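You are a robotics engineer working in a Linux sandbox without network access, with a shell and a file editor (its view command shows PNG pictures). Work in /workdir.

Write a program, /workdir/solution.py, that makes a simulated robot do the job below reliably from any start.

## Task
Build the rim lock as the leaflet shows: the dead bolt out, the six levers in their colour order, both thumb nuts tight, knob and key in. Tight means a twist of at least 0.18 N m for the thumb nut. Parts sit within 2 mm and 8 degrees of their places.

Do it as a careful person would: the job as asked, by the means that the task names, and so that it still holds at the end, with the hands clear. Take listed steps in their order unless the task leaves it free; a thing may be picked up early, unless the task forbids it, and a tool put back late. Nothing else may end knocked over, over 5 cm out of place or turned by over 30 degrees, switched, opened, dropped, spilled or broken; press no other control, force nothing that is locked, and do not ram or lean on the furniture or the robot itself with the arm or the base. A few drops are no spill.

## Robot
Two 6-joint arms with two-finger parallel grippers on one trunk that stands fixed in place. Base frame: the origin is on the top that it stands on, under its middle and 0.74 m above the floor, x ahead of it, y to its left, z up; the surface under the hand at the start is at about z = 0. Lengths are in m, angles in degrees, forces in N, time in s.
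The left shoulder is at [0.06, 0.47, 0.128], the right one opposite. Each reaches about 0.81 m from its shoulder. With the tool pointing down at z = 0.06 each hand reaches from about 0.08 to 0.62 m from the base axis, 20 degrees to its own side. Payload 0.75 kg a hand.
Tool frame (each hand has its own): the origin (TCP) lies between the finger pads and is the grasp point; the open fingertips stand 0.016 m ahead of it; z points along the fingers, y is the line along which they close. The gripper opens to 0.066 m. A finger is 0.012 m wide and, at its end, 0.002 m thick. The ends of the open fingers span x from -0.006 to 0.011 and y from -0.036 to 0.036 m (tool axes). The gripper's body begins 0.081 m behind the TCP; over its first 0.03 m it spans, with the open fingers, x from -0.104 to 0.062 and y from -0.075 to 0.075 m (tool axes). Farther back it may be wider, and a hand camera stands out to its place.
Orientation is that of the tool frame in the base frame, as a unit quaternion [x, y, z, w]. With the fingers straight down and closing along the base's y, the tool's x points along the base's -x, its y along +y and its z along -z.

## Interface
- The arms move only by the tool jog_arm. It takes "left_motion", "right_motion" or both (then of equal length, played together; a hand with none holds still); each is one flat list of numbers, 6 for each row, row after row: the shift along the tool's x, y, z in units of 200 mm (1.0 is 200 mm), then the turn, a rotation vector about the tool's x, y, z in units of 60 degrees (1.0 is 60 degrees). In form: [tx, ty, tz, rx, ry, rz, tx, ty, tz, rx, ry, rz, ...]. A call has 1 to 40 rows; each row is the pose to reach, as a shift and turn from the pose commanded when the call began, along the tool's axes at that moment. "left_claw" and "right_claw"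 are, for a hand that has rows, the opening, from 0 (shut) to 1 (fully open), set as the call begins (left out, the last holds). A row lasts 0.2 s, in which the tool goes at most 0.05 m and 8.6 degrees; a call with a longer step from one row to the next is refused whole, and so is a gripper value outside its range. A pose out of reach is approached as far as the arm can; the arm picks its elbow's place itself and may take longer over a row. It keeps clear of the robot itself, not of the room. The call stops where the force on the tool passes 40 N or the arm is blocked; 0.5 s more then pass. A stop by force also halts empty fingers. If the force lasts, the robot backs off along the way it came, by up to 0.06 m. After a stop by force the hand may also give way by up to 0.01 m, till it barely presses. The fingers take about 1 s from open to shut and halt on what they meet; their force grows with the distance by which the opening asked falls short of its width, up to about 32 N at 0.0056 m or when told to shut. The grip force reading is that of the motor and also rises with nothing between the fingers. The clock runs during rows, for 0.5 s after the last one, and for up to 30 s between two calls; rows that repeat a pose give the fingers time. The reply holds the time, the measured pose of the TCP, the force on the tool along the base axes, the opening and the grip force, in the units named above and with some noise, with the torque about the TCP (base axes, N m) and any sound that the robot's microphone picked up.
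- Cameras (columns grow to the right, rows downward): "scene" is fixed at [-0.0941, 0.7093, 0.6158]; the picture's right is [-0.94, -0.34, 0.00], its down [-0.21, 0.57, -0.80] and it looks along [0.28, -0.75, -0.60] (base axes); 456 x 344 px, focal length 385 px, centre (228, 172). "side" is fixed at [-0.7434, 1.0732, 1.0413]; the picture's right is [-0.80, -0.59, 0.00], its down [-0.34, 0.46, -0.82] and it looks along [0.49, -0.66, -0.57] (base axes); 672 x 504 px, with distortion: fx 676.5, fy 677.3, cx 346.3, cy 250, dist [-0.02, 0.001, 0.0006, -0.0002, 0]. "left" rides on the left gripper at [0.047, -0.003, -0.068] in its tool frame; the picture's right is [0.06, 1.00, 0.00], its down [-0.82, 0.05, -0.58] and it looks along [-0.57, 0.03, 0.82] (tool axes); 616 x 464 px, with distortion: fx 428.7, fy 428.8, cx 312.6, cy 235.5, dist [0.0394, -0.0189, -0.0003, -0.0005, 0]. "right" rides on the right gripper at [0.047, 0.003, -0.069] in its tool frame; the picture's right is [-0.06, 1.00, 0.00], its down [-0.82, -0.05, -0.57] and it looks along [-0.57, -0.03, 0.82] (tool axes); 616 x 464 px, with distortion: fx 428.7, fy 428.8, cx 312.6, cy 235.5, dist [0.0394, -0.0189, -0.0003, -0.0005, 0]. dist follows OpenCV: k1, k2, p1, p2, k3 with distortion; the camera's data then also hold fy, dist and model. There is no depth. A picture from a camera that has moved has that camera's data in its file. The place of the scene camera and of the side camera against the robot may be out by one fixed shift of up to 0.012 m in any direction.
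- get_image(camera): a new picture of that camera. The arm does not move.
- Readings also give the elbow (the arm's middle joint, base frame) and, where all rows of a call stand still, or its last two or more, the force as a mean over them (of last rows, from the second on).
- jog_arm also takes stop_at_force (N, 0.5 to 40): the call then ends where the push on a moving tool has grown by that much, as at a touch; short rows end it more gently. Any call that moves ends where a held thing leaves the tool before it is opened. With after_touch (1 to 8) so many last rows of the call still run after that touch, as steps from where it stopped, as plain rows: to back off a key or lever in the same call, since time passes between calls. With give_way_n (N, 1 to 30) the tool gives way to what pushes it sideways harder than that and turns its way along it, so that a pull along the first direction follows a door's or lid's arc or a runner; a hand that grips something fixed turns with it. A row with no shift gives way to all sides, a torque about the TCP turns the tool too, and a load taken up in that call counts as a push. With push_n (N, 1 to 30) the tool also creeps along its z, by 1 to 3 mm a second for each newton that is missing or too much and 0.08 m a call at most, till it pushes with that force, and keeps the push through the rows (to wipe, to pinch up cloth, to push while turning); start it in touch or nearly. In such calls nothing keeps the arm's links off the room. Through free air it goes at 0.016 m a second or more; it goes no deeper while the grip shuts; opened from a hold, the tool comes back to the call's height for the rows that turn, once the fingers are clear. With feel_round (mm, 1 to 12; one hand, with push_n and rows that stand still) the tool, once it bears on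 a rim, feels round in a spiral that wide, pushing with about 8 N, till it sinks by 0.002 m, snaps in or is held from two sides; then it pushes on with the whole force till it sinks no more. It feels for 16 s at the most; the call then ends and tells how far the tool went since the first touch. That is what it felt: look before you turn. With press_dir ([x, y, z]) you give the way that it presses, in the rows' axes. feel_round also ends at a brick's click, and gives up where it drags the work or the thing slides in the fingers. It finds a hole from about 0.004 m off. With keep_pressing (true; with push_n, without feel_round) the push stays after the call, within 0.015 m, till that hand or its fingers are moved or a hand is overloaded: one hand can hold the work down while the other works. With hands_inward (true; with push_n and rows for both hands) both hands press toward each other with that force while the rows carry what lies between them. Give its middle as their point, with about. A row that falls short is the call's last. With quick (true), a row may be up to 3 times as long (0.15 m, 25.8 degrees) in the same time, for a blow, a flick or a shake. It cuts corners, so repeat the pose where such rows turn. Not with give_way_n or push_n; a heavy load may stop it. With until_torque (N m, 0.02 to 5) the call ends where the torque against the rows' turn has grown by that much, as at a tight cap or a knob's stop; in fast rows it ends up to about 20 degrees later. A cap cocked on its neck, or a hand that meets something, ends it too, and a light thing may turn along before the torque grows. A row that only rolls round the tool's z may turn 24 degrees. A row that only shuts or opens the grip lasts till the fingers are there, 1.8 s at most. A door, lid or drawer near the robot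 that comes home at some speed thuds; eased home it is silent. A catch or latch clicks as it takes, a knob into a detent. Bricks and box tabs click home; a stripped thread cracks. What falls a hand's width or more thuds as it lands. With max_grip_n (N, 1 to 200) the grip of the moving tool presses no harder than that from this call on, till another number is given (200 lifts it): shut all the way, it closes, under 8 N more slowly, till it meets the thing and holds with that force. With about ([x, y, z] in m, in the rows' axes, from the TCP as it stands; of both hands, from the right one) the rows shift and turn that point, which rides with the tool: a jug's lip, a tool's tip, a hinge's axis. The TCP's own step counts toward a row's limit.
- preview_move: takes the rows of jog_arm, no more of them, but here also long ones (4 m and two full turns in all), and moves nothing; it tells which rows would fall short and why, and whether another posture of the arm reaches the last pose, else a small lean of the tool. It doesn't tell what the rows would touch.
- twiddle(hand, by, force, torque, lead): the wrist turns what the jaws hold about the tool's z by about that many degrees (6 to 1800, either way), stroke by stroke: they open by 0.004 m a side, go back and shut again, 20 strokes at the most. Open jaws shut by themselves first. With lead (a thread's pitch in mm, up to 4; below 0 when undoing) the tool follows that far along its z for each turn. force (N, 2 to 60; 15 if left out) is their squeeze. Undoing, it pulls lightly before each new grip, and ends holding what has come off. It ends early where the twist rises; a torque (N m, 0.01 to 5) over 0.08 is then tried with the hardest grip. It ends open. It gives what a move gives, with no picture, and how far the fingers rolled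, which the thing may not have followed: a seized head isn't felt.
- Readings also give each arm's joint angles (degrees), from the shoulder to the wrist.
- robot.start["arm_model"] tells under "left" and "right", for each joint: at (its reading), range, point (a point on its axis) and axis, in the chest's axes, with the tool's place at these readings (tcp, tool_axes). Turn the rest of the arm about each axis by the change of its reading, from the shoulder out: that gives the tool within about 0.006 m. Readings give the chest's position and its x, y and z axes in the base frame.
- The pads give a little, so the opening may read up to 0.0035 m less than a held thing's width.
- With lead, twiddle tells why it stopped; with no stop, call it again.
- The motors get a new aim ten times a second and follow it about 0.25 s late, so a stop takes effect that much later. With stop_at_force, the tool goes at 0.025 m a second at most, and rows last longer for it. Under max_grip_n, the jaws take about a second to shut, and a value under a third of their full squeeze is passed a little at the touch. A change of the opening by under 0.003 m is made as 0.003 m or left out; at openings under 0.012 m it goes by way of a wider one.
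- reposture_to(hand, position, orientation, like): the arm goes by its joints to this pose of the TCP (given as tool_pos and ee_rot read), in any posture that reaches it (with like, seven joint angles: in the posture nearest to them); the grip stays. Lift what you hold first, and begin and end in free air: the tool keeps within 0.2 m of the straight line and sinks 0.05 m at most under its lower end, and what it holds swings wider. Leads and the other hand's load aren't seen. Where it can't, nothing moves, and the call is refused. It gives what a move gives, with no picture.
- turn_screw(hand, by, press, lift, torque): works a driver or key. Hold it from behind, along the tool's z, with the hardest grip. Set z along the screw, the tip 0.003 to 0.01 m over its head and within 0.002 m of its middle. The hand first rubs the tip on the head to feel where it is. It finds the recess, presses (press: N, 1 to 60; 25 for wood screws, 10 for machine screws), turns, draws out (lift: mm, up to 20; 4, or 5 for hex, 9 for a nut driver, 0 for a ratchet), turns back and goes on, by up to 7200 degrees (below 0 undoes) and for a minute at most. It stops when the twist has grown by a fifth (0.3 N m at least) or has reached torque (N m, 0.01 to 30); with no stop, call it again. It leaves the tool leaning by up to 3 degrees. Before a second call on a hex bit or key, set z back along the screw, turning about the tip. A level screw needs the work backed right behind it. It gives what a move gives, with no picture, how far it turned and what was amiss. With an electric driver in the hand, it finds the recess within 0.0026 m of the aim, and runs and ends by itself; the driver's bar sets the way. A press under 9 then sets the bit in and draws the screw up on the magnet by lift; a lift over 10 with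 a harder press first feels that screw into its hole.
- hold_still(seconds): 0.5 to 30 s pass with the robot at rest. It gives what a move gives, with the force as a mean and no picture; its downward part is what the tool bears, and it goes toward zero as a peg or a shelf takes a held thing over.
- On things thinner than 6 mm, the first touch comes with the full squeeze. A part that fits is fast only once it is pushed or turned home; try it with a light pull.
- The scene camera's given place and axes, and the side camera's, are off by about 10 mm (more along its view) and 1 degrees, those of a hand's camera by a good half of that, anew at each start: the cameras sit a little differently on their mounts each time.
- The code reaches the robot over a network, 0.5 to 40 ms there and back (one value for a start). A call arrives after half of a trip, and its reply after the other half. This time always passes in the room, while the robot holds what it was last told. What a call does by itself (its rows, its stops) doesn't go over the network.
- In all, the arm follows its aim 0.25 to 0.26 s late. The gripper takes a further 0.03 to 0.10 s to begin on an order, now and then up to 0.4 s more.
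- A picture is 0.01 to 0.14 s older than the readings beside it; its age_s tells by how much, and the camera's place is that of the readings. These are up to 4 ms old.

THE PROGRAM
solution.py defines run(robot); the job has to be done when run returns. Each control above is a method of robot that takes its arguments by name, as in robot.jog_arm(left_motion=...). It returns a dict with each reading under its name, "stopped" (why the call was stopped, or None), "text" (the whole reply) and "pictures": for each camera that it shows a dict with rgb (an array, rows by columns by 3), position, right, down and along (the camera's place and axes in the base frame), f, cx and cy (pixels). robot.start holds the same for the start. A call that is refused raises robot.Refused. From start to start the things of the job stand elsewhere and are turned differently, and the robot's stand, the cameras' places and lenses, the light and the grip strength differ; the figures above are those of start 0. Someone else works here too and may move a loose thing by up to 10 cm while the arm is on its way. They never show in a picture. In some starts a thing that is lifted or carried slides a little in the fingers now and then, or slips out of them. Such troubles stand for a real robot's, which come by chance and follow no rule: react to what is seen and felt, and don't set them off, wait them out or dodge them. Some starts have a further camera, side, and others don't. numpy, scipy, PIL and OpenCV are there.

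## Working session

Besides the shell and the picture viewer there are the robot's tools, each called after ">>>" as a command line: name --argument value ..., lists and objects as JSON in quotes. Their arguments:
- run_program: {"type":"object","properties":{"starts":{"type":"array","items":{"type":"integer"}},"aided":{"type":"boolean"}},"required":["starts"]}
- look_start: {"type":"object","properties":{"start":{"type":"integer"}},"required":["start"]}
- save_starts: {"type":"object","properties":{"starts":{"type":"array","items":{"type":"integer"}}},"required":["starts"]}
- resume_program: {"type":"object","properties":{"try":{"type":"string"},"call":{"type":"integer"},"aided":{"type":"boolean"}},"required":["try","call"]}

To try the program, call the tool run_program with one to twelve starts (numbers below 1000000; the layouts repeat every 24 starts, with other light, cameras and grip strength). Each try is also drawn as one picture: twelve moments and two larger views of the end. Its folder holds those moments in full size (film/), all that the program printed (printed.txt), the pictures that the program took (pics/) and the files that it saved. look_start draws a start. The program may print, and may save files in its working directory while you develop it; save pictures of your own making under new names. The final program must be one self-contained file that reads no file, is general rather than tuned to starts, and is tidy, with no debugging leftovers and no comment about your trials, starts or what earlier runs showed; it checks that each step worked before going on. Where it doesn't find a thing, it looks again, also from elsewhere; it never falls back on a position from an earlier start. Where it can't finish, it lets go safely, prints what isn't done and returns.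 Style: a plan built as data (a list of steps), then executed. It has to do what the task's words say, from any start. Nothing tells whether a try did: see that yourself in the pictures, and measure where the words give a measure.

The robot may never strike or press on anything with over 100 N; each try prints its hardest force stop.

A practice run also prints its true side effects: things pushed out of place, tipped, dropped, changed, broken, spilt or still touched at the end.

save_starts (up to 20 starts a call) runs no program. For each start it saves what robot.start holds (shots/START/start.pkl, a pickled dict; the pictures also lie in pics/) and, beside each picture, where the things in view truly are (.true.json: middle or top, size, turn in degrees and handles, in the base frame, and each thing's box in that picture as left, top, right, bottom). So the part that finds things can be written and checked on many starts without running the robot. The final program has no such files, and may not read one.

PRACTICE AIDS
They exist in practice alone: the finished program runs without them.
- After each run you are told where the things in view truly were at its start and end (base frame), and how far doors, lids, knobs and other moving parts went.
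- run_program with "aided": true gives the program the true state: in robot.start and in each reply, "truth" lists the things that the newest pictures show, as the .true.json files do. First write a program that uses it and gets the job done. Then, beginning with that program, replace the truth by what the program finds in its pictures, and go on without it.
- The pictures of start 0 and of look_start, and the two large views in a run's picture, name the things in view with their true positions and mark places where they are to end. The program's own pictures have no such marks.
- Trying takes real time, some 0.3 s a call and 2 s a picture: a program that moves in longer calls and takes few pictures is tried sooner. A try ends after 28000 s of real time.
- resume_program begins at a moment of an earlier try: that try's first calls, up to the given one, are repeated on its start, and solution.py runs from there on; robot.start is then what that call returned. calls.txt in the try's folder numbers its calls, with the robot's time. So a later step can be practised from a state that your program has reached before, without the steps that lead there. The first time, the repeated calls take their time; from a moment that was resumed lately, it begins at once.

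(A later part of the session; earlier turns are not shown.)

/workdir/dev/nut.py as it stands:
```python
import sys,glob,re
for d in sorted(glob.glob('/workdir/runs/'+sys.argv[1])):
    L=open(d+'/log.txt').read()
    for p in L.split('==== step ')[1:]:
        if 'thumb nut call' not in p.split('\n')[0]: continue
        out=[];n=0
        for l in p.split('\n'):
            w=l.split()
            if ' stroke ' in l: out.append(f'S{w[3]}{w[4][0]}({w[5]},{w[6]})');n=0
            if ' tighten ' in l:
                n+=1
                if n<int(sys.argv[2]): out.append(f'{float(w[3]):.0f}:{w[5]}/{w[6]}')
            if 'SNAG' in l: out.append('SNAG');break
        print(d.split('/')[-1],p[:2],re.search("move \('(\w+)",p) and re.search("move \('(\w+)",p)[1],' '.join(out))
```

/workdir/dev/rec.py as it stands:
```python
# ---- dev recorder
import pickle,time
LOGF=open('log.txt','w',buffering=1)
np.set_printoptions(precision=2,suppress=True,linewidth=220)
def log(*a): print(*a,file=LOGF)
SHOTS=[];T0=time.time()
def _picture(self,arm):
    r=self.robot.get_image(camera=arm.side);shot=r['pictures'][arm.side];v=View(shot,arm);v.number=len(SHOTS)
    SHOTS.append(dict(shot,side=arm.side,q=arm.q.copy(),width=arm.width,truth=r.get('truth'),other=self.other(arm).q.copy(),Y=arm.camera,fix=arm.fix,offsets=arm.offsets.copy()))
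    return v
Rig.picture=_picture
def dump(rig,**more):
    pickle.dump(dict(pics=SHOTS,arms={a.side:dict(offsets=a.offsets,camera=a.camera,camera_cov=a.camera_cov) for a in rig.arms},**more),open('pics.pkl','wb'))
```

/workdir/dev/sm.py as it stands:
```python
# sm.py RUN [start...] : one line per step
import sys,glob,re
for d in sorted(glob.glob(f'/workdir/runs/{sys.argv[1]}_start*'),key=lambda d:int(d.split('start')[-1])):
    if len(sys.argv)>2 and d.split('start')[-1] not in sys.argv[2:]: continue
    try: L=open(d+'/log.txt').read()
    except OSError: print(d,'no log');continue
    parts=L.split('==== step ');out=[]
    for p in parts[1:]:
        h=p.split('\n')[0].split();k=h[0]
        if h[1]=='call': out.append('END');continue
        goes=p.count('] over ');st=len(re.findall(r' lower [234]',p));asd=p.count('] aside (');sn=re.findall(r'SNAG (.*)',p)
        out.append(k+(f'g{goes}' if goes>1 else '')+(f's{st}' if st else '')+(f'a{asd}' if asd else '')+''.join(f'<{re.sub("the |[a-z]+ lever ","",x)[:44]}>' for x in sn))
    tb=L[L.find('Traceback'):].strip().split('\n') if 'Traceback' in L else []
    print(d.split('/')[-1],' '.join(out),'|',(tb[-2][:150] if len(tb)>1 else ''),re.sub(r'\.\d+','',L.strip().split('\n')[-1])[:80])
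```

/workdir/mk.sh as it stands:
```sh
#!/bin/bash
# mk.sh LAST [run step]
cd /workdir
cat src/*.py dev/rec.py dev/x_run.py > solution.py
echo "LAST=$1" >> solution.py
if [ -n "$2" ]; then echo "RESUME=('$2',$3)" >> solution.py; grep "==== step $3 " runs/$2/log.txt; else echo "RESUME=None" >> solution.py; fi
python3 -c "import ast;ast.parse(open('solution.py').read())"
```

```bash
cd /workdir && python3 dev/nut.py '029*' 50 | cut -c1-160 | tail -40; cp -r src src_029 && ./mk.sh 99 && tail -3 solution.py; df -h /workdir | tail -1
```

```text
029_start16 17 left SNAG
029_start16 18 left S1T(0.09,0.04) S2T(0.06,0.09) S3T(0.1,0.06) S4T(0.11,0.06) S5T(0.09,0.08) S6T(0.08,0.08) S7F(0.1,-0.04) -51:0.35/24.3 -50:0.36/24.3 -49:0.38
029_start26 17 right S1T(0.09,0.09) S2T(0.09,0.1) S3T(0.06,0.06) S4T(0.07,0.07) S5T(0.07,0.12) S6T(0.08,0.07) S7F(0.07,-0.01) -45:0.33/24.1 -44:0.3/24.1 -43:0.3
029_start26 18 left S1T(0.02,0.13) S2T(0.07,0.05) S3T(0.1,0.04) S4T(0.07,0.11) S5T(0.08,0.1) S6T(0.11,0.06) S7F(0.11,0.03) -38:0.35/24.1 -37:0.38/24.1 -36:0.37/
029_start29 17 right S1T(0.08,0.06) S2T(0.07,0.04) S3T(0.08,0.02) S4T(0.09,0.05) S5T(0.05,0.08) S6T(0.07,0.07) S7F(0.08,0.06) -37:0.16/24.3 -36:0.19/24.3 -36:0.
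029_start29 18 right S1T(0.04,0.09) S2T(0.13,0.04) S3T(0.11,0.08) S4T(0.07,0.1) S5T(0.09,0.08) S6T(0.05,0.07) S7F(0.07,-0.02) -54:0.27/24.3 -53:0.28/24.3 -52:0.
029_start31 17 right S1T(0.1,0.09) S2T(0.08,0.07) S3T(0.07,0.05) S4T(0.08,0.09) S5T(0.08,0.13) S6T(0.05,0.11) S7F(0.1,0.05) -27:0.16/21.2 -26:0.16/21.2 -25:0.03
029_start31 18 right S1T(0.04,0.07) S2T(0.1,0.07) S3T(0.07,0.11) S4T(0.1,0.1) S5T(0.08,0.07) S6T(0.1,0.1) S7F(0.08,0.04) -35:0.34/24.5 -34:0.33/24.5 -33:0.32/24
029_start41 17 right S1T(0.05,0.11) S2T(0.06,0.08) S3T(0.06,0.13) S4T(0.08,0.11) S5T(0.13,0.07) S6T(0.06,0.08) S7F(0.11,0.04) -49:0.18/24.4 -48:0.22/24.4 -47:0.
029_start41 18 right S1T(0.09,0.06) S2T(0.05,0.1) S3T(0.05,0.08) S4T(0.1,0.04) S5T(0.11,0.02) S6T(0.06,0.11) S7F(0.07,0.0) -36:0.31/24.4 -35:0.33/24.4 -34:0.31/
029_start46 17 left S1T(0.09,0.02) S2T(0.05,0.05) S3T(0.07,0.07) S4T(0.07,0.07) S5T(0.09,0.08) S6T(0.07,0.07) S7F(0.07,0.02) -48:0.28/24.4 -47:0.26/24.4 -46:0.3
029_start46 18 left S1T(0.09,0.08) S2T(0.1,0.08) S3T(0.05,0.04) S4T(0.04,0.07) S5T(0.06,0.06) S6T(0.08,0.04) S7F(0.09,-0.04) -49:0.31/24.4 -48:0.36/24.4 -46:0.2
        dump(rig);b.withdraw();log('cpu',time.process_time(),'real',time.time()-T0)
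LAST=99
RESUME=None
/dev/vda        252G  3.1G   79G   4% //workdir/dev/nut.py:14: SyntaxWarning: invalid escape sequence '\('
  print(d.split('/')[-1],p[:2],re.search("move \('(\w+)",p) and re.search("move \('(\w+)",p)[1],' '.join(out))
/workdir/dev/nut.py:14: SyntaxWarning: invalid escape sequence '\('
  print(d.split('/')[-1],p[:2],re.search("move \('(\w+)",p) and re.search("move \('(\w+)",p)[1],' '.join(out))
```

```bash
cd /workdir && python3 dev/nut.py '029*' 50 2>/dev/null | sed 's/S1T.*S7/S7/' | cut -c1-420; sed -n '/step 17/,/step 18/p' runs/029_start31/log.txt | cut -c1-200 | tail -50
```

```text
029_start16 17 left SNAG
029_start16 18 left S7F(0.1,-0.04) -51:0.35/24.3 -50:0.36/24.3 -49:0.38/24.3
029_start26 17 right S7F(0.07,-0.01) -45:0.33/24.1 -44:0.3/24.1 -43:0.37/24.1
029_start26 18 left S7F(0.11,0.03) -38:0.35/24.1 -37:0.38/24.1 -36:0.37/24.1
029_start29 17 right S7F(0.08,0.06) -37:0.16/24.3 -36:0.19/24.3 -36:0.22/24.3 -35:0.26/24.3 -34:0.28/24.3 -33:0.28/24.3 S8F(0.08,0.02) -154:0.32/24.0 -152:0.17/24.3 -152:0.32/24.3 -151:0.38/24.3 -150:0.35/24.3
029_start29 18 right S7F(0.07,-0.02) -54:0.27/24.3 -53:0.28/24.3 -52:0.28/24.3 -51:0.27/24.3 -50:0.33/24.3 -49:0.37/24.3
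029_start31 17 right S7F(0.1,0.05) -27:0.16/21.2 -26:0.16/21.2 -25:0.03/20.7 -24:0.07/20.7 -23:0.15/20.5 -22:-0.04/19.8 SNAG
029_start31 18 right S7F(0.08,0.04) -35:0.34/24.5 -34:0.33/24.5 -33:0.32/24.5
029_start41 17 right S7F(0.11,0.04) -49:0.18/24.4 -48:0.22/24.4 -47:0.22/24.4 -46:0.22/24.4 -45:0.34/24.4 -44:0.24/24.4
029_start41 18 right S7F(0.07,0.0) -36:0.31/24.4 -35:0.33/24.4 -34:0.31/24.4
029_start46 17 left S7F(0.07,0.02) -48:0.28/24.4 -47:0.26/24.4 -46:0.33/24.4 -45:0.31/24.4 -44:0.31/24.4
029_start46 18 left S7F(0.09,-0.04) -49:0.31/24.4 -48:0.36/24.4 -46:0.29/24.4 -46:0.31/24.4 -44:0.34/24.4 -44:0.35/24.4
[147 p42]   lower 0 [-0.49 -0.07 -5.84  0.7   1.21 -0.43] [-1.8 -3.4  6.8]
[148 p42]   lower 0 [-0.42 -0.09 -5.89  0.72  1.28 -0.31] [-0.4 -4.5  1.3]
[153 p43] thumb nut 0.65 174 [ 0.38  0.01  0.63 -1.38  1.41  0.01]
[153 p43] centred [ 47.33 -32.94   8.86]
[157 p43] stroke 1 True 0.1 0.09 25.0 164.21 [ 0.2 -0.8  0.1]
[161 p44] thumb nut 0.65 174 [-0.19  0.16  0.21 -0.15  0.29 -0.06]
[163 p44] centred [ 47.54 -32.8    8.37]
[167 p44] stroke 2 True 0.08 0.07 25.0 164.61 [-0.9 -1.5 -0.6]
[171 p45] thumb nut 0.66 174 [-0.2  -0.25 -0.16 -0.15  0.1  -0.03]
[173 p45] centred [ 47.34 -32.54   7.53]
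[177 p45] stroke 3 True 0.07 0.05 24.8 164.3 [-0.2 -0.7  0.7]
[181 p46] thumb nut 0.64 174 [-0.51 -0.11 -0.2  -0.09  0.14 -0.05]
[181 p46] centred [ 47.36 -32.01   6.64]
[185 p46] stroke 4 True 0.08 0.09 24.5 164.52 [0.7 0.2 0.1]
[189 p47] thumb nut 0.63 174 [-0.07 -0.08  0.2  -0.08  0.05  0.01]
[190 p47] centred [ 47.31 -31.92   6.15]
[194 p47] stroke 5 True 0.08 0.13 24.3 164.4 [-0.5  2.   0.4]
[198 p48] thumb nut 0.65 174 [ 0.06  0.16 -0.06  0.03  0.04 -0.02]
[199 p48] centred [ 47.44 -32.02   5.38]
[203 p48] stroke 6 True 0.05 0.11 24.3 164.31 [ 0.6  1.5 -0.1]
[207 p49] thumb nut 0.64 174 [-0.08  0.01  0.09 -0.01  0.08 -0.06]
[207 p49] centred [ 47.47 -31.95   4.77]
   call 211 jog_arm stopped in row 9 (right hand): the torque grew by the amount asked; the commanded pose is now the measured one stopped in row 9 (right hand): the torque grew by the amount asked; t
[212 p49] stroke 7 False 0.1 0.05 21.8 -29.8 [-0.8 -0.2  0.1]
[213 p49]   tighten -27.18 0.66 0.16 21.2
[214 p49]   tighten -26.28 0.76 0.16 21.2
[215 p49]   tighten -24.78 0.26 0.03 20.7
[216 p49]   tighten -24.28 0.77 0.07 20.7
[217 p49]   tighten -23.19 0.67 0.15 20.5
[218 p49]   tighten -21.7 0.18 -0.04 19.8
   call 219 jog_arm stopped in row 3 (right hand): the held thing left the tool; the commanded pose is now the measured one stopped in row 3 (right hand): the held thing left the tool; the commanded p
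[220 p49] SNAG the arm was stopped: stopped in row 3 (right hand): the held thing left the tool; the commanded pose is now the measured one
[225 p50] inspect thumb nut 1 False False
[228 p51] inspect thumb nut 2 0.83 [147.44 -55.56  35.93  -1.1    0.05 164.98]
[232 p52] thumb nut 0.76 174 [-0.65 -0.01 -0.54 -0.26  0.07 -0.32]
[237 p52] before grip [ 0.13 -0.77 -0.49  0.18  0.61 -0.17] 0 [0.7 1.9 0.1]
[239 p52] after grip [ 0.11 -0.46 -0.34  0.26  0.62 -0.3 ] 24.7
   call 240 jog_arm stopped in row 3 (right hand): the torque grew by the amount asked; the commanded pose is now the measured one stopped in row 3 (right hand): the torque grew by the amount asked; t
[245 p53] thumb nut 0.6 174 [ 0.4  -0.04  0.35  0.82  1.12 -0.05]
[245 p53] centred [ 46.45 -33.68   2.2 ]
   call 249 jog_arm stopped in row 3 (right hand): the torque grew by the amount asked; the commanded pose is now the measured one stopped in row 3 (right hand): the torque grew by the amount asked; t
[250 p53] stroke 1 False 0.05 0.06 24.3 -155.98 [0.5 0.9 1.9]
[251 p53]   tighten -153.78 0.89 0.33 24.5
[252 p53]   tighten -153.28 1.39 0.37 24.5
[253 p53]   tighten -152.11 1.23 0.37 24.5
[257 p54] case 0.58 99 [ 0.43  0.93  1.53 -0.03 -0.17 -0.75]
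[257 p54] thumb nut 0.75 174 [-0.58 -0.24 -1.06  3.51  0.44  0.48]
[257 p54] seated [-0.53 -0.62 -1.07  3.51  0.44  0.48] 0.96
  truth thumb nut [0.15, -0.056, 0.042] 128.0 0
==== step 18 thumb nut call 257 cpu 52 real 560
```

```bash
cd /workdir && sed -n '/step 17/,/step 18/p' runs/029_start16/log.txt | cut -c1-170 | head -70; grep -h centred runs/029_start*/log.txt | awk '{print $NF}' | tr -d ']' | tr '\n' ' '
```

```text
==== step 17 thumb nut call 132 cpu 47 real 274
[135 p40] inspect thumb nut 1 False False
[139 p41] inspect thumb nut 2 0.76 [149.38 370.27   0.82   1.65   1.38  -5.  ]
[139 p41] move None
[139 p41] aside ('left', np.float64(1.7), 38.9, 0, 30.9, 0, 20, 16)
[143 p42] thumb nut 0.94 120 [-0.   -0.12 -0.32  0.01  0.01 -0.26]
[146 p42] before grip [ 0.07  0.09 -0.05 -0.03 -0.97  0.14] 0 [-0.9  1.3  0.7]
[148 p42] after grip [ 0.05  0.11  0.39 -0.02 -0.83  0.02] 24.3
[150 p43] in hand 0.72 96 [-0.09  0.09 -0.16 -0.27  0.41 -0.28]
[150 p43] set down [264.98   0.     0.48  -6.25  -0.04 179.07] 4.0 0 16.42
   call 151 jog_arm stopped in row 6 (left hand): the held thing left the tool; the commanded pose is now the measured one stopped in row 6 (left hand): the held thing le
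[152 p43] SNAG the arm was stopped: stopped in row 6 (left hand): the held thing left the tool; the commanded pose is now the measured one
[156 p44] inspect thumb nut 1 False False
[159 p45] inspect thumb nut 2 None None
[162 p46] inspect thumb nut 3 0.69 [183.03 321.61  13.52  -1.52  -0.58  -0.03]
[162 p46] move ('left', np.float64(0.0), 38.9, 0, 30.9, 0, 0, 0)
[162 p46] - None
[166 p47] thumb nut 0.76 170 [ 0.21  0.84 -0.4  -0.09 -0.23  0.07]
[170 p47] before grip [ 0.07 -0.12  0.66  0.01 -0.05 -0.05] 0 [-0.6  1.4  1. ]
[172 p47] after grip [-0.31 -0.16  0.76  0.02 -0.15  0.02] 24.8
[175 p48] in hand 0.69 131 [ 0.14  0.12 -0.64 -0.53  0.99 -0.58]
[175 p48] case 0.59 441 [-0.43 -0.51 -0.25 -0.28 -0.1  -0.11]
[177 p48] over [ -0.34  -0.16 -11.25   0.44   1.16  -0.02] 5.0
[178 p48]   lower 0 [-0.52 -0.24 -7.81  0.5   0.82 -0.01] [ 1.5 -0.9  1. ]
[179 p48]   lower 0 [-0.46 -0.34 -4.73  0.4   1.   -0.05] [ 0.3  0.5 -0.2]
[184 p49] thumb nut 0.67 174 [ 0.42  0.46 -0.43 -0.06  0.15  0.09]
[184 p49] centred [ 48.04 -32.93   6.37]
[188 p49] stroke 1 True 0.05 0.07 24.3 164.61 [-0.5 -2.   0. ]
[192 p50] thumb nut 0.67 174 [-0.08 -0.43 -0.28  0.19  0.03  0.04]
[194 p50] centred [ 47.6  -32.98   5.39]
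[198 p50] stroke 2 True 0.11 0.03 24.3 164.79 [-0.6 -0.1 -0.1]
[202 p51] thumb nut 0.66 174 [ 0.26  0.64 -0.1   0.04  0.03 -0.01]
[202 p51] centred [ 48.29 -33.06   4.6 ]
[207 p51] stroke 3 True 0.06 0.08 24.3 164.48 [-0.2 -3.  -0.5]
[211 p52] thumb nut 0.68 174 [ 0.03 -0.    0.03  0.1  -0.01 -0.04]
[211 p52] centred [ 48.3  -33.09   3.93]
[216 p52] stroke 4 True 0.1 0.11 24.3 164.38 [ 0.4 -1.2 -0.2]
[220 p53] thumb nut 0.69 174 [ 0.28  0.31 -0.02  0.09 -0.    0.05]
[220 p53] centred [ 48.67 -33.28   3.21]
[225 p53] stroke 5 True 0.07 0.12 24.3 164.19 [ 0.2 -0.3 -1.2]
[229 p54] thumb nut 0.66 174 [ 0.01  0.02 -0.13  0.05  0.02  0.04]
[230 p54] centred [ 48.69 -33.28   2.38]
[235 p54] stroke 6 True 0.07 0.09 24.3 164.7 [ 0.1 -0.1  0.1]
[239 p55] thumb nut 0.67 174 [-0.15 -0.06 -0.22  0.12  0.01  0.05]
[243 p55] centred [ 48.59 -33.15   1.46]
   call 247 jog_arm stopped in row 21 (left hand): the torque grew by the amount asked; the commanded pose is now the measured one stopped in row 21 (left hand): the torq
[248 p55] stroke 7 False 0.06 0.08 24.3 -62.5 [ 0.3 -1.6 -0.4]
[249 p55]   tighten -60.19 0.76 0.33 24.3
[250 p55]   tighten -59.31 0.88 0.42 24.3
[251 p55]   tighten -58.42 0.99 0.39 24.3
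[255 p56] case 0.65 92 [-0.14  0.94  0.47 -0.07  0.1   0.1 ]
[255 p56] thumb nut 0.77 174 [ 0.39 -0.63  0.14  2.47 -1.31  0.34]
[255 p56] seated [ 0.25 -0.89  0.13  2.47 -1.31  0.34] 0.98
  truth thumb nut [0.15, 0.057, 0.042] -2.0 0
  truth thumb nut [0.017, 0.133, 0.019] -169.0 0
==== step 18 thumb nut call 255 cpu 58 real 714
6.37 5.39  3.93 3.21 2.38 1.46 6.45 5.93 5.04 4.16 3.62 2.72 1.77 7.47 7.16 6.49  5.31 4.54  6.84 6.01 5.27 4.43 3.62 3.05 2.32  6.72 5.62 5.36 4.82 4.23 3.54 3.13 5.12 4.01  2.17 1.37 0.76 0.22 8.86 8.37 7.53 6.64 6.15 5.38 4.77  7.74  6.53 5.59 4.93  3.42 8.64 8.22 7.48 6.53 5.46 5.19 4.26 7.39 6.43 5.66 4.85 4.12 3.52 2.71 7.37 6.79 5.85 5.19 4.31 3.86 3.24 7.15 6.61 5.87 4.99 4.23 3.45 2.76 
```

>>> run_program --starts '[48,58,59,62,63,66]' --aided true

```text
start 48: the program ran to its end; ended at 1408 s after 837 calls; force stops 0; side effects: none; picture: runs/030_start48/film.png
truly, at the start (base frame, m): dead bolt middle [0.041, -0.192, 0.031], turned -94.0 degrees; red-marked lever middle [0.099, 0.195, 0.021], turned -79.0 degrees; white-marked lever middle [0.023, 0.28, 0.021], turned -79.0 degrees; blue-marked lever middle [0.156, 0.206, 0.021], turned -79.0 degrees; black-marked lever middle [0.08, 0.291, 0.021], turned -79.0 degrees; green-marked lever middle [0.042, 0.184, 0.021], turned -79.0 degrees; purple-marked lever middle [0.137, 0.303, 0.021], turned -79.0 degrees; packing washer middle [0.153, -0.297, 0.022], turned -94.0 degrees; key bush middle [0.262, -0.267, 0.017], turned 88.0 degrees; latch bolt middle [0.097, -0.196, 0.029], turned -94.0 degrees; knob follower middle [0.132, -0.358, 0.012], turned 155.0 degrees; latch spring middle [0.035, -0.298, 0.016], turned 176.0 degrees; rim lock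 cover middle [0.276, 0.269, 0.03], turned -86.0 degrees; door knob middle [0.263, -0.068, 0.034], turned -86.0 degrees; pipe key middle [0.157, -0.23, 0.042], turned -94.0 degrees; thumb nut middle [0.239, -0.138, 0.007], turned 15.0 degrees
truly, at the end (base frame, m): dead bolt middle [0.177, -0.024, 0.022], turned -90.0 degrees; red-marked lever middle [0.18, 0.006, 0.015], turned -88.0 degrees; white-marked lever middle [0.18, 0.006, 0.018], turned -88.0 degrees; blue-marked lever middle [0.18, 0.005, 0.02], turned -89.0 degrees; black-marked lever middle [0.18, 0.006, 0.022], turned -89.0 degrees; green-marked lever middle [0.18, 0.006, 0.025], turned -89.0 degrees; purple-marked lever middle [0.179, 0.005, 0.027], turned -90.0 degrees; packing washer middle [0.177, 0.025, 0.03], turned -79.0 degrees; key bush middle [0.153, -0.007, 0.016], turned 50.0 degrees; latch bolt middle [0.21, -0.038, 0.02], turned -90.0 degrees; knob follower middle [0.211, -0.014, 0.021], turned -88.0 degrees; latch spring middle [0.211, 0.021, 0.023], turned 0.0 degrees; rim lock cover middle [0.183, -0.009, 0.041], turned -90.0 degrees; door knob middle [0.211, -0.017, 0.048], turned -88.0 degrees; pipe key middle [0.153, -0.007, 0.05], turned -91.0 degrees; thumb nut middle [0.15, -0.056, 0.042], turned 46.0 degrees
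white lever: the white lever does not sit right
thumb nut: the thumb nut is not where it was

start 58: the program ran to its end; ended at 1335 s after 779 calls; force stops 0; side effects: none; picture: runs/030_start58/film.png
truly, at the start (base frame, m): dead bolt middle [0.057, -0.205, 0.031], turned -90.0 degrees; red-marked lever middle [0.1, 0.199, 0.021], turned -84.0 degrees; white-marked lever middle [0.032, 0.29, 0.021], turned -84.0 degrees; blue-marked lever middle [0.158, 0.205, 0.021], turned -84.0 degrees; black-marked lever middle [0.09, 0.296, 0.021], turned -84.0 degrees; green-marked lever middle [0.043, 0.192, 0.021], turned -84.0 degrees; purple-marked lever middle [0.147, 0.302, 0.021], turned -84.0 degrees; packing washer middle [0.175, -0.302, 0.022], turned -90.0 degrees; key bush middle [0.369, -0.147, 0.005], turned -64.0 degrees; latch bolt middle [0.113, -0.205, 0.029], turned -90.0 degrees; knob follower middle [-0.008, -0.187, 0.012], turned -10.0 degrees; latch spring middle [0.057, -0.311, 0.016], turned -180.0 degrees; rim lock cover middle [0.277, 0.249, 0.03], turned -97.0 degrees; door knob middle [0.225, -0.139, 0.034], turned 115.0 degrees; pipe key middle [0.175, -0.235, 0.042], turned -90.0 degrees; thumb nut middle [0.347, -0.365, 0.007], turned 35.0 degrees
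truly, at the end (base frame, m): dead bolt middle [0.177, -0.025, 0.022], turned -91.0 degrees; red-marked lever middle [0.181, 0.005, 0.015], turned -89.0 degrees; white-marked lever middle [0.18, 0.005, 0.018], turned -91.0 degrees; blue-marked lever middle [0.18, 0.005, 0.02], turned -91.0 degrees; black-marked lever middle [0.18, 0.005, 0.022], turned -91.0 degrees; green-marked lever middle [0.18, 0.005, 0.025], turned -91.0 degrees; purple-marked lever middle [0.18, 0.005, 0.027], turned -91.0 degrees; packing washer middle [0.178, 0.024, 0.03], turned -69.0 degrees; key bush middle [0.153, -0.007, 0.016], turned 67.0 degrees; latch bolt middle [0.21, -0.04, 0.02], turned -90.0 degrees; knob follower middle [0.211, -0.015, 0.021], turned -90.0 degrees; latch spring middle [0.212, 0.019, 0.023], turned 179.0 degrees; rim lock cover middle [0.183, -0.01, 0.041], turned -91.0 degrees; door knob middle [0.211, -0.018, 0.048], turned 90.0 degrees; pipe key middle [0.153, -0.006, 0.05], turned -91.0 degrees; thumb nut middle [0.15, -0.057, 0.042], turned -20.0 degrees
thumb nut: the arm was stopped: stopped in row 7 (right hand): the held thing left the tool; the commanded pose is now the measured one

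start 59: the program ran to its end; ended at 1217 s after 720 calls; force stops 0; side effects: none; picture: runs/030_start59/film.png
truly, at the start (base frame, m): dead bolt middle [0.057, -0.205, 0.031], turned -90.0 degrees; red-marked lever middle [0.107, 0.18, 0.021], turned -85.0 degrees; white-marked lever middle [0.041, 0.272, 0.021], turned -85.0 degrees; blue-marked lever middle [0.165, 0.185, 0.021], turned -85.0 degrees; black-marked lever middle [0.099, 0.277, 0.021], turned -85.0 degrees; green-marked lever middle [0.05, 0.175, 0.021], turned -85.0 degrees; purple-marked lever middle [0.157, 0.282, 0.021], turned -85.0 degrees; packing washer middle [0.175, -0.302, 0.022], turned -90.0 degrees; key bush middle [0.434, -0.293, 0.005], turned -72.0 degrees; latch bolt middle [0.113, -0.205, 0.029], turned -90.0 degrees; knob follower middle [0.229, -0.236, 0.012], turned 80.0 degrees; latch spring middle [0.058, -0.311, 0.016], turned -180.0 degrees; rim lock cover middle [0.295, 0.236, 0.03], turned -95.0 degrees; door knob middle [-0.03, -0.146, 0.034], turned -65.0 degrees; pipe key middle [0.175, -0.235, 0.042], turned -90.0 degrees; thumb nut middle [0.367, -0.199, 0.007], turned 6.0 degrees
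truly, at the end (base frame, m): dead bolt middle [0.177, -0.026, 0.022], turned -90.0 degrees; red-marked lever middle [0.179, 0.005, 0.015], turned -89.0 degrees; white-marked lever middle [0.179, 0.004, 0.018], turned -89.0 degrees; blue-marked lever middle [0.179, 0.005, 0.02], turned -88.0 degrees; black-marked lever middle [0.179, 0.004, 0.022], turned -90.0 degrees; green-marked lever middle [0.178, 0.005, 0.025], turned -90.0 degrees; purple-marked lever middle [0.179, 0.005, 0.027], turned -89.0 degrees; packing washer middle [0.176, 0.024, 0.03], turned -81.0 degrees; key bush middle [0.152, -0.008, 0.016], turned -114.0 degrees; latch bolt middle [0.21, -0.04, 0.02], turned -90.0 degrees; knob follower middle [0.21, -0.014, 0.021], turned -90.0 degrees; rim lock cover middle [0.182, -0.009, 0.041], turned -89.0 degrees; door knob middle [0.21, -0.017, 0.048], turned -90.0 degrees; pipe key middle [0.152, -0.007, 0.05], turned -89.0 degrees; thumb nut middle [0.149, 0.038, 0.042], turned 34.0 degrees; thumb nut middle [0.15, -0.057, 0.042], turned 2.0 degrees
thumb nut: the thumb nut is not where it was

start 62: the program ran to its end; ended at 1287 s after 767 calls; force stops 0; side effects: none; picture: runs/030_start62/film.png
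truly, at the start (base frame, m): dead bolt middle [0.051, -0.195, 0.031], turned -89.0 degrees; red-marked lever middle [0.091, 0.191, 0.021], turned -87.0 degrees; white-marked lever middle [0.028, 0.286, 0.021], turned -87.0 degrees; blue-marked lever middle [0.149, 0.193, 0.021], turned -87.0 degrees; black-marked lever middle [0.086, 0.288, 0.021], turned -87.0 degrees; green-marked lever middle [0.033, 0.188, 0.021], turned -87.0 degrees; purple-marked lever middle [0.144, 0.291, 0.021], turned -87.0 degrees; packing washer middle [0.17, -0.291, 0.022], turned -89.0 degrees; key bush middle [-0.024, -0.212, 0.005], turned 88.0 degrees; latch bolt middle [0.107, -0.195, 0.029], turned -89.0 degrees; knob follower middle [0.02, -0.294, 0.024], turned -13.0 degrees; latch spring middle [0.053, -0.301, 0.017], turned -179.0 degrees; rim lock cover middle [0.272, 0.217, 0.03], turned -90.0 degrees; door knob middle [0.217, -0.114, 0.013], turned 164.0 degrees; pipe key middle [0.17, -0.224, 0.042], turned -89.0 degrees; thumb nut middle [0.332, -0.061, 0.007], turned -67.0 degrees
truly, at the end (base frame, m): dead bolt middle [0.177, -0.024, 0.022], turned -90.0 degrees; red-marked lever middle [0.179, 0.006, 0.015], turned -89.0 degrees; white-marked lever middle [0.179, 0.006, 0.018], turned -91.0 degrees; blue-marked lever middle [0.179, 0.006, 0.02], turned -91.0 degrees; black-marked lever middle [0.179, 0.006, 0.022], turned -91.0 degrees; green-marked lever middle [0.179, 0.006, 0.025], turned -91.0 degrees; purple-marked lever middle [0.179, 0.006, 0.027], turned -90.0 degrees; packing washer middle [0.177, 0.025, 0.03], turned -64.0 degrees; key bush middle [0.153, -0.007, 0.016], turned 158.0 degrees; latch bolt middle [0.21, -0.038, 0.02], turned -90.0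 degrees; knob follower middle [0.21, -0.013, 0.021], turned -89.0 degrees; latch spring middle [0.211, 0.021, 0.023], turned -180.0 degrees; rim lock cover middle [0.182, -0.008, 0.041], turned -90.0 degrees; door knob middle [0.21, -0.017, 0.048], turned -89.0 degrees; pipe key middle [0.152, -0.006, 0.05], turned -87.0 degrees; thumb nut middle [0.15, -0.056, 0.042], turned -72.0 degrees

start 63: the program ran to its end; ended at 441 s after 207 calls; force stops 0; side effects: none; picture: runs/030_start63/film.png
truly, at the start (base frame, m): dead bolt middle [0.057, -0.205, 0.031], turned -90.0 degrees; red-marked lever middle [0.102, 0.193, 0.021], turned -92.0 degrees; white-marked lever middle [0.047, 0.292, 0.021], turned -92.0 degrees; blue-marked lever middle [0.16, 0.191, 0.021], turned -92.0 degrees; black-marked lever middle [0.105, 0.291, 0.021], turned -92.0 degrees; green-marked lever middle [0.044, 0.194, 0.021], turned -92.0 degrees; purple-marked lever middle [0.163, 0.289, 0.021], turned -92.0 degrees; packing washer middle [0.175, -0.302, 0.022], turned -90.0 degrees; key bush middle [0.365, -0.135, 0.005], turned -147.0 degrees; latch bolt middle [0.113, -0.205, 0.029], turned -90.0 degrees; knob follower middle [0.249, -0.356, 0.012], turned -18.0 degrees; latch spring middle [0.058, -0.311, 0.016], turned -180.0 degrees; rim lock cover middle [0.274, 0.202, 0.03], turned -90.0 degrees; door knob middle [0.228, -0.295, 0.034], turned -170.0 degrees; pipe key middle [0.175, -0.235, 0.042], turned -90.0 degrees; thumb nut middle [0.279, 0.035, 0.007], turned -173.0 degrees
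truly, at the end (base frame, m): dead bolt middle [0.057, -0.205, 0.031], turned -90.0 degrees; red-marked lever middle [0.102, 0.193, 0.021], turned -92.0 degrees; white-marked lever middle [0.047, 0.292, 0.021], turned -92.0 degrees; blue-marked lever middle [0.16, 0.191, 0.021], turned -92.0 degrees; black-marked lever middle [0.105, 0.291, 0.021], turned -92.0 degrees; green-marked lever middle [0.044, 0.194, 0.021], turned -92.0 degrees; purple-marked lever middle [0.163, 0.289, 0.021], turned -92.0 degrees; packing washer middle [0.175, -0.302, 0.022], turned -90.0 degrees; key bush middle [0.365, -0.135, 0.005], turned -147.0 degrees; latch bolt middle [0.113, -0.205, 0.029], turned -90.0 degrees; knob follower middle [0.249, -0.356, 0.012], turned -18.0 degrees; latch spring middle [0.058, -0.311, 0.016], turned -180.0 degrees; rim lock cover middle [0.274, 0.202, 0.03], turned -90.0 degrees; door knob middle [0.228, -0.295, 0.034], turned -170.0 degrees; pipe key middle [0.175, -0.235, 0.042], turned -90.0 degrees; thumb nut middle [0.279, 0.035, 0.007], turned -173.0 degrees
dead bolt: the fingers did not close on the dead bolt as they should
dead bolt: the fingers did not close on the dead bolt as they should
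dead bolt: the fingers did not close on the dead bolt as they should
dead bolt: the fingers did not close on the dead bolt as they should
dead bolt: the fingers did not close on the dead bolt as they should
dead bolt: the fingers did not close on the dead bolt as they should
dead bolt: the fingers did not close on the dead bolt as they should
dead bolt: the fingers did not close on the dead bolt as they should

start 66: the program ran to its end; ended at 916 s after 571 calls; force stops 0; side effects: none; picture: runs/030_start66/film.png
truly, at the start (base frame, m): dead bolt middle [0.058, -0.214, 0.031], turned -90.0 degrees; red-marked lever middle [0.099, 0.198, 0.021], turned -92.0 degrees; white-marked lever middle [0.045, 0.298, 0.021], turned -92.0 degrees; blue-marked lever middle [0.157, 0.196, 0.021], turned -92.0 degrees; black-marked lever middle [0.103, 0.296, 0.021], turned -92.0 degrees; green-marked lever middle [0.041, 0.2, 0.021], turned -92.0 degrees; purple-marked lever middle [0.161, 0.294, 0.021], turned -92.0 degrees; packing washer middle [0.177, -0.31, 0.022], turned -90.0 degrees; key bush middle [0.28, 0.023, 0.005], turned -21.0 degrees; latch bolt middle [0.114, -0.214, 0.029], turned -90.0 degrees; knob follower middle [0.108, -0.057, 0.012], turned 135.0 degrees; latch spring middle [0.059, -0.32, 0.016], turned -180.0 degrees; rim lock cover middle [0.276, 0.184, 0.03], turned -94.0 degrees; door knob middle [0.345, -0.052, 0.034], turned -166.0 degrees; pipe key middle [0.176, -0.243, 0.042], turned -90.0 degrees; thumb nut middle [0.231, -0.204, 0.007], turned -152.0 degrees
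truly, at the end (base frame, m): dead bolt middle [0.177, -0.025, 0.022], turned -91.0 degrees; red-marked lever middle [0.179, 0.005, 0.015], turned -92.0 degrees; white-marked lever middle [0.179, 0.005, 0.018], turned -92.0 degrees; blue-marked lever middle [0.179, 0.005, 0.02], turned -92.0 degrees; black-marked lever middle [0.179, 0.005, 0.022], turned -92.0 degrees; green-marked lever middle [0.18, 0.005, 0.025], turned -91.0 degrees; purple-marked lever middle [0.18, 0.005, 0.027], turned -90.0 degrees; packing washer middle [0.178, 0.024, 0.03], turned -71.0 degrees; key bush middle [0.154, -0.008, 0.016], turned 20.0 degrees; latch bolt middle [0.211, -0.039, 0.02], turned -91.0 degrees; knob follower middle [0.211, -0.015, 0.021], turned -92.0 degrees; latch spring middle [0.211, 0.02, 0.023], turned -1.0 degrees; rim lock cover middle [0.183, -0.011, 0.041], turned -91.0 degrees; door knob middle [0.345, -0.052, 0.034], turned -166.0 degrees; pipe key middle [0.176, -0.243, 0.042], turned -90.0 degrees; thumb nut middle [0.231, -0.204, 0.007], turned -152.0 degrees
cover: the arm was stopped: stopped in row 7 (left hand): the held thing left the tool; the commanded pose is now the measured one
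thumb nut: the thumb nut is not where it was
thumb nut: reposture_to was refused: it found no way there; nothing moved
thumb nut: reposture_to was refused: it found no way there; nothing moved
thumb nut: reposture_to was refused: it found no way there; nothing moved
thumb nut: reposture_to was refused: it found no way there; nothing moved
thumb nut: reposture_to was refused: it found no way there; nothing moved
thumb nut: reposture_to was refused: it found no way there; nothing moved
thumb nut: reposture_to was refused: it found no way there; nothing moved
thumb nut: reposture_to was refused: it found no way there; nothing moved
thumb nut: reposture_to was refused: it found no way there; nothing moved
thumb nut: reposture_to was refused: it found no way there; nothing moved
thumb nut: reposture_to was refused: it found no way there; nothing moved
thumb nut: reposture_to was refused: it found no way there; nothing moved
thumb nut: reposture_to was refused: it found no way there; nothing moved
thumb nut: reposture_to was refused: it found no way there; nothing moved
thumb nut: reposture_to was refused: it found no way there; nothing moved
The right hand could not withdraw: reposture_to was refused: it found no way there; nothing moved
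The right hand could not withdraw: reposture_to was refused: it found no way there; nothing moved
```

```bash
cd /workdir && python3 dev/sm.py 030 | cut -c1-400; cut -c1-200 runs/030_start63/log.txt | head -90
```

```text
030_start48 0s5 1 2 3g2s4<does not sit right> 4s1 5s2 6s2 7s2 8 9 10 11 12 13s3 14 15 16 17<thumb nut is not where it was> 18s1a1 19s1 20 END |  cpu 105 real 3642
030_start58 0 1 2s1 3 4s3 5s2 6s2 7s6 8 9 10s1 11 12s2 13s3 14 15 16 17<arm was stopped: stopped in row 7 (right han> 18 19s7 20 END |  cpu 117 real 4209
030_start59 0s1 1 2s1 3s1 4 5s3 6s1 7 8 9 10s1 11 12 13 14 15 16 17<thumb nut is not where it was> 18s1 19s4 20s2 END |  cpu 92 real 4110
030_start62 0 1 2s1 3 4s1 5s3 6 7 8 9s1 10s3 11 12s5 13s8 14 15 16 17 18s1 19s3 20 END |  cpu 94 real 4234
030_start63 0a6<fingers did not close on dead bolt as they s><fingers did not close on dead bolt as they s><fingers did not close on dead bolt as they s><fingers did not close on dead bolt as they s><fingers did not close on dead bolt as they s><fingers did not close on dead bolt as they s><fingers did not close on dead bolt as they s><fingers did not close on dead bolt as they s><GAVE UP> 1<GAVE 
030_start66 0 1 2s2 3s3 4s3 5 6 7s1 8 9 10s3 11 12 13g2s5 14 15 16s2<arm was stopped: stopped in row 7 (left hand> 17a1<thumb nut is not where it was><reposture_to was refused: it found no way th><reposture_to was refused: it found no way th><reposture_to was refused: it found no way th><reposture_to was refused: it found no way th><reposture_to was refused: it found no way th><reposture_to was re
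   call 1 reposture_to None 
case [178.87  -6.55  33.5    0.     0.   -89.47]
jig [178.87  -6.55  33.5    0.     0.   -89.47]
leaflet [397.77  25.54   0.    -0.    -0.   -91.06]
parts board [ 110.71 -237.13   12.      0.      0.    -89.38]
lever board [ 95.72 234.66  12.    -0.    -0.   -91.3 ]
cover block [268.66 205.81  12.     0.     0.   -89.76]
peg strip [ 282.06 -229.34   12.      0.      0.    -89.43]
dead bolt [  54.33 -202.64   20.      0.      0.    -89.38]
red lever [ 95.27 214.76  20.    -0.    -0.   -91.3 ]
white lever [ 39.7  313.75  20.    -0.    -0.   -91.3 ]
blue lever [153.05 213.45  20.    -0.    -0.   -91.3 ]
black lever [ 97.49 312.44  20.    -0.    -0.   -91.3 ]
green lever [ 37.48 216.08  20.    -0.    -0.   -91.3 ]
purple lever [155.27 311.13  20.    -0.    -0.   -91.3 ]
key bush [ 364.2  -131.76   -1.3    -1.49   -2.61    1.55]
packing washer [ 173.37 -298.25   20.      0.      0.    -89.38]
latch [ 110.34 -202.93   20.      0.      0.    -89.38]
latch spring [  55.48 -308.73   16.5     0.      0.    -89.38]
follower [ 253.15 -352.85    4.84   -0.2     1.03  -17.71]
cover [268.66 205.81  22.     0.     0.   -89.76]
thumb nut [274.31  38.84  -0.    -0.83  -0.47   0.29]
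thumb nut [ 85.26 -28.91  -1.01  -0.1    0.48   0.41]
key [ 172.65 -231.26   12.      0.      0.    -89.38]
knob [ 225.63 -289.89    0.6     0.83    0.27    6.67]
holders [ 110.71 -237.13   12.      0.      0.    -89.38]
holders [ 95.72 234.66  12.    -0.    -0.   -91.3 ]
holders [268.66 205.81  12.     0.     0.   -89.76]
==== step 0 dead bolt call 65 cpu 68 real 194
[65 p27] move ('right', np.float64(1.6), 35.4, 0, 25.4, 0, 0, 0)
[65 p27] - None
[70 p28] dead bolt 0.79 352 [ 4.3   0.4   0.88 -0.07 -0.13 -0.13]
[73 p28] before grip [-0.08 -0.24  0.11  0.03 -0.61  0.16] 0 [-0.3  0.6  0.4]
[75 p28] after grip [ 0.52 -0.24  0.75  0.03 -0.34  0.16] 0.0
[75 p28] SNAG the fingers did not close on the dead bolt as they should
[80 p29] inspect dead bolt 1 False False
[83 p30] inspect dead bolt 2 0.73 [  53.88 -202.57   20.39   -0.46   -0.37  -89.49]
[83 p30] move ('right', np.float64(7.6), 35.4, 0, 25.4, 0, 0, 0)
[83 p30] - None
[87 p31] dead bolt 0.81 356 [ 3.8   0.77 -0.22 -0.19  0.25 -0.23]
[92 p31] before grip [ 0.26  0.46 -0.51 -0.09 -0.44 -0.03] 0 [ 1.1 -2.  -0.6]
[94 p31] after grip [ 0.99  0.53 -0.61 -0.1  -0.26 -0.04] 0.0
[94 p31] SNAG the fingers did not close on the dead bolt as they should
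[99 p32] inspect dead bolt 1 False False
[102 p33] inspect dead bolt 2 0.73 [  53.83 -202.65   20.07   -0.37   -0.35  -89.49]
[102 p33] move ('right', np.float64(13.6), 35.4, 0, 25.4, 0, 0, 0)
[102 p33] aside ('right', np.float64(15.4), 35.4, 0, 27.4, 0, 0, 0)
[106 p34] dead bolt 0.81 358 [ 4.21  0.86  0.71 -0.14 -0.06 -0.04]
[109 p34] before grip [ 0.06 -0.33 -0.22 -0.06 -0.31  0.05] 0 [-0.5 -1.4  0.2]
[111 p34] after grip [ 0.06 -0.33 -0.22 -0.06 -0.31  0.05] 0.0
[111 p34] SNAG the fingers did not close on the dead bolt as they should
[116 p35] inspect dead bolt 1 False False
[119 p36] inspect dead bolt 2 0.73 [  53.86 -202.49   20.18   -0.4    -0.42  -89.49]
[119 p36] move ('right', np.float64(19.6), 35.4, 0, 25.4, 0, 0, 0)
[119 p36] aside ('right', np.float64(21.4), 35.4, 0, 27.4, 0, 0, 0)
[123 p37] dead bolt 0.82 360 [ 4.47  0.73  0.82 -0.13 -0.28  0.02]
[126 p37] before grip [ 0.56 -0.19  0.33  0.21 -0.17 -0.14] 0 [-0.2 -0.4  0.7]
[128 p37] after grip [ 0.65 -0.2   0.16  0.2  -0.21 -0.11] 0.0
[128 p37] SNAG the fingers did not close on the dead bolt as they should
[133 p38] inspect dead bolt 1 False False
[136 p39] inspect dead bolt 2 0.7 [  53.91 -202.57   20.03   -0.9     0.23  -89.48]
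[136 p39] move ('right', np.float64(25.6), 35.4, 0, 25.4, 0, 0, 0)
[136 p39] aside ('right', np.float64(27.4), 35.4, 0, 27.4, 0, 0, 0)
[140 p40] dead bolt 0.81 360 [ 4.46  0.78  0.69 -0.07 -0.12  0.02]
[143 p40] before grip [ 1.12 -0.02  0.53 -0.23 -0.3  -0.48] 0 [0.6 0.6 1.8]
[145 p40] after grip [ 0.5   0.95  0.49 -0.48 -0.47 -0.34] 0.0
[145 p40] SNAG the fingers did not close on the dead bolt as they should
[150 p41] inspect dead bolt 1 False False
[153 p42] inspect dead bolt 2 0.74 [  53.84 -202.52   20.28   -0.48   -0.25  -89.48]
[153 p42] move ('right', np.float64(31.6), 35.4, 0, 25.4, 0, 0, 0)
[153 p42] aside ('right', np.float64(33.4), 35.4, 0, 27.4, 0, 0, 0)
[157 p43] dead bolt 0.8 357 [ 4.07  0.86 -0.   -0.18  0.14 -0.11]
[160 p43] before grip [ 1.22 -0.1   0.66 -0.08  0.4   0.05] 0 [ 0.3 -0.2  1.9]
[162 p43] after grip [ 0.87 -0.04  0.43 -0.08  0.28  0.04] 0.0
[162 p43] SNAG the fingers did not close on the dead bolt as they should
[167 p44] inspect dead bolt 1 False False
[170 p45] inspect dead bolt 2 0.72 [  54.06 -202.4    20.48   -0.34   -0.25  -89.39]
[170 p45] move ('right', np.float64(37.6), 35.4, 0, 25.4, 0, 0, 0)
[170 p45] aside ('right', np.float64(39.4), 35.4, 0, 27.4, 0, 0, 0)
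[174 p46] dead bolt 0.81 355 [ 4.68  0.68  0.43 -0.08 -0.1  -0.13]
[179 p46] before grip [ 0.76  0.4   0.46  0.03 -0.37  0.18] 0 [ 0.6 -0.5  1.9]
[181 p46] after grip [ 0.46  0.39  0.46  0.03 -0.47  0.18] 0.0
[181 p46] SNAG the fingers did not close on the dead bolt as they should
[186 p47] inspect dead bolt 1 False False
[189 p48] inspect dead bolt 2 0.73 [  53.95 -202.67   20.14   -0.5    -0.37  -89.44]
[189 p48] move ('right', np.float64(43.6), 35.4, 0, 25.4, 0, 0, 0)
[189 p48] aside ('right', np.float64(45.4), 35.4, 0, 27.4, 0, 0, 0)
[193 p49] dead bolt 0.8 354 [ 4.24  0.66  0.45 -0.1  -0.02 -0.05]
[196 p49] before grip [ 0.06 -0.05  0.66 -0.01 -0.38  0.05] 0 [-0.6 -0.7  0.8]
[198 p49] after grip [ 0.56 -0.75  0.66  0.07 -0.26  0.29] 0.0
```

```bash
cd /workdir && sed -n '/step 16/,$p' runs/030_start66/log.txt | cut -c1-260 | head -70; head -32 runs/030_start66/log.txt | cut -c1-200
```

```text
==== step 16 cover call 458 cpu 80 real 1346
[458 p75] move ('left', np.float64(0.2), 42, 0, 34, 0, 0, 0)
[458 p75] - None
[462 p76] cover 0.74 408 [-0.2   0.69  0.19  0.41 -0.02  0.13]
[465 p76] before grip [ 0.01 -0.27  0.14  0.4   0.08 -0.22] 0 [ 1.4 -2.7  0.6]
[467 p76] after grip [-0.59 -0.32  0.22  0.4  -0.06 -0.08] 27.5
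   call 468 jog_arm stopped in row 7 (left hand): the held thing left the tool; the commanded pose is now the measured one stopped in row 7 (left hand): the held thing left the tool; the commanded pose is now the measured one
[469 p76] SNAG the arm was stopped: stopped in row 7 (left hand): the held thing left the tool; the commanded pose is now the measured one
[474 p77] inspect cover 1 False False
[477 p78] inspect cover 2 0.78 [280.11 178.56  22.22  -0.08  -0.15 -94.05]
[477 p78] move ('left', np.float64(0.2), 42, 0, 34, 0, 0, 0)
[477 p78] - None
[481 p79] cover 0.73 405 [ 0.04  1.51  1.89  0.48 -0.06  0.11]
[484 p79] before grip [-0.25  0.07 -0.61  0.09  0.26  0.  ] 0 [ 1.2 -2.2  1. ]
[486 p79] after grip [ 0.1   0.22 -0.71  0.03  0.32  0.05] 27.5
[489 p80] in hand 0.68 287 [ 0.33  0.02 -0.58  0.39  0.33  0.4 ]
[489 p80] case 0.0 0 [0. 0. 0. 0. 0. 0.]
[492 p82] case 0.68 77 [-0.3   0.31 -0.22  0.08 -0.01  0.24]
[494 p82] over [ -0.47  -0.12 -16.35  -0.26  -0.6    0.32] 0
[495 p82]   lower 0 [ -1.06  -0.24 -15.4   -0.3   -0.45   0.12] [ 0.7 -3.1 -0.9]
[496 p82]   lower 1 [ -1.51  -0.18 -14.55  -0.34  -0.32   0.14] [ 1.6 -3.1 -2.5]
[498 p82]   lower 2 [ -1.18  -0.24 -13.04  -0.34  -0.36   0.14] [-1.5 -0.2 -0.7]
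[499 p82]   lower 0 [ -1.1   -0.27 -12.67  -0.34  -0.41   0.14] [ 0.1 -0.7  0.4]
[500 p82]   lower 1 [  0.48  -0.23 -10.85  -0.25  -0.94   0.15] [-1.2  1.7 -1.6]
[501 p82]   lower 0 [-0.11 -0.42 -9.46 -0.27 -0.89  0.15] [-0.7  1.7 -1.2]
[502 p82]   lower 1 [-0.1  -0.04 -8.01 -0.14 -0.99  0.13] [-0.9  2.7 -2. ]
[504 p82]   lower 2 [-0.12 -0.6  -6.45 -0.23 -1.05  0.15] [ 0.3  0.1 -0.5]
[505 p82]   lower 0 [-0.34  0.07 -2.33 -0.21 -0.73  0.25] [ 1.  -1.6 -1.2]
[506 p82]   lower 0 [-0.42 -0.24 -1.19 -0.23 -0.65  0.14] [ 1.  -3.  -0.1]
[510 p83] case 0.94 21 [ 0.08  0.14  0.04  0.    0.   -0.21]
[510 p83] cover 0.71 404 [ 1.12 -0.15 -0.03  0.41  0.01 -0.25]
[510 p83] seated [ 1.12 -0.2  -0.03  0.41  0.01 -0.25] 0.5
  truth rim lock cover [0.183, -0.011, 0.041] -91.0 0
==== step 17 thumb nut call 510 cpu 84 real 1442
[514 p84] inspect thumb nut 1 False False
[516 p85] inspect thumb nut 2 0.85 [ -22.93 -112.92    0.84   -1.15   -0.43    4.28]
[516 p85] move ('right', np.float64(0.1), 38.9, 0, 30.9, 0, 0, 0)
[516 p85] - None
[521 p86] thumb nut 0.01 170 [-1.6  -0.35  0.07  0.01 -0.01 -0.03]
[521 p86] SNAG the thumb nut is not where it was
[527 p87] inspect thumb nut 1 False False
[531 p88] inspect thumb nut 2 0.83 [ 38.94 -74.26   0.19  -0.53   0.58   4.09]
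[531 p88] move None
[531 p88] aside ('right', np.float64(0.6), 38.9, 0, 30.9, 0, 10, 10)
[535 p89] thumb nut 0.78 178 [-0.07  0.09  0.49 -0.87  0.08 -0.44]
   call 537 jog_arm None right hand out of reach, approached as far as the arm can: row 2 (row 2: the arm would meet the robot's body; short by 0.005 m and 0.0 degrees)
[538 p89] SNAG reposture_to was refused: it found no way there; nothing moved
[540 p89] SNAG reposture_to was refused: it found no way there; nothing moved
[542 p89] SNAG reposture_to was refused: it found no way there; nothing moved
[544 p89] SNAG reposture_to was refused: it found no way there; nothing moved
[546 p89] SNAG reposture_to was refused: it found no way there; nothing moved
[548 p89] SNAG reposture_to was refused: it found no way there; nothing moved
[550 p89] SNAG reposture_to was refused: it found no way there; nothing moved
Traceback (most recent call last):
  File "solution.py", line 2493, in run
    try: b.carry_out(step)
         ~~~~~~~~~~~^^^^^^
  File "solution.py", line 2322, in carry_out
    raise Lost(f"the {step.name} could not be fitted")
<run_path>.Lost: the thumb nut could not be fitted

[550 p89] SNAG GAVE UP
  truth thumb nut [0.231, -0.204, 0.007] -152.0 180
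==== step 18 thumb nut call 550 cpu 106 real 1512
[552 p89] SNAG reposture_to was refused: it found no way there; nothing moved
[554 p89] SNAG reposture_to was refused: it found no way there; nothing moved
[556 p89] SNAG reposture_to was refused: it found no way there; nothing moved
[558 p89] SNAG reposture_to was refused: it found no way there; nothing moved
[560 p89] SNAG reposture_to was refused: it found no way there; nothing moved
[562 p89] SNAG reposture_to was refused: it found no way there; nothing moved
   call 1 reposture_to None 
case [180.93 -12.63  33.5   -0.    -0.   -90.91]
jig [180.93 -12.63  33.5   -0.    -0.   -90.91]
leaflet [416.08   7.45   0.    -0.    -0.   -92.42]
parts board [ 108.69 -249.84   12.     -0.     -0.    -90.57]
lever board [100.71 236.43  12.    -0.    -0.   -93.2 ]
cover block [276.78 179.03  12.    -0.    -0.   -94.88]
peg strip [ 290.48 -224.5    12.      0.      0.    101.52]
dead bolt [  53.04 -214.19   20.     -0.     -0.    -90.57]
red lever [ 99.6  216.56  20.    -0.    -0.   -93.2 ]
white lever [ 47.34 317.34  20.    -0.    -0.   -93.2 ]
blue lever [157.31 213.34  20.    -0.    -0.   -93.2 ]
black lever [105.05 314.11  20.    -0.    -0.   -93.2 ]
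green lever [ 41.89 219.79  20.    -0.    -0.   -93.2 ]
purple lever [162.76 310.89  20.    -0.    -0.   -93.2 ]
key bush [279.11  19.25  -0.52  -1.62  -0.55   3.82]
packing washer [ 170.08 -312.25   20.     -0.     -0.    -90.57]
latch [ 109.03 -215.64   20.     -0.     -0.    -90.57]
latch spring [  51.99 -320.29   16.5    -0.     -0.    -90.57]
follower [102.49 -55.56   2.47  -0.26   0.41 133.96]
cover [276.78 179.03  22.    -0.    -0.   -94.88]
thumb nut [ -23.98 -112.86   -0.14   -0.01    1.06    0.14]
thumb nut [ 226.23 -206.85   12.23  179.21    9.35   -1.04]
key [ 170.74 -245.26   12.     -0.     -0.    -90.57]
knob [342.41 -56.92  -0.15   0.07   0.17  13.9 ]
holders [ 108.69 -249.84   12.     -0.     -0.    -90.57]
holders [100.71 236.43  12.    -0.    -0.   -93.2 ]
holders [276.78 179.03  12.    -0.    -0.   -94.88]
==== step 0 dead bolt call 67 cpu 45 real 175
[67 p28] move ('right', np.float64(1.6), 35.4, 0, 25.4, 0, 0, 0)
[67 p28] - None
[72 p29] dead bolt 0.87 355 [ 1.35  0.39  1.51  0.08 -0.04 -0.1 ]
```

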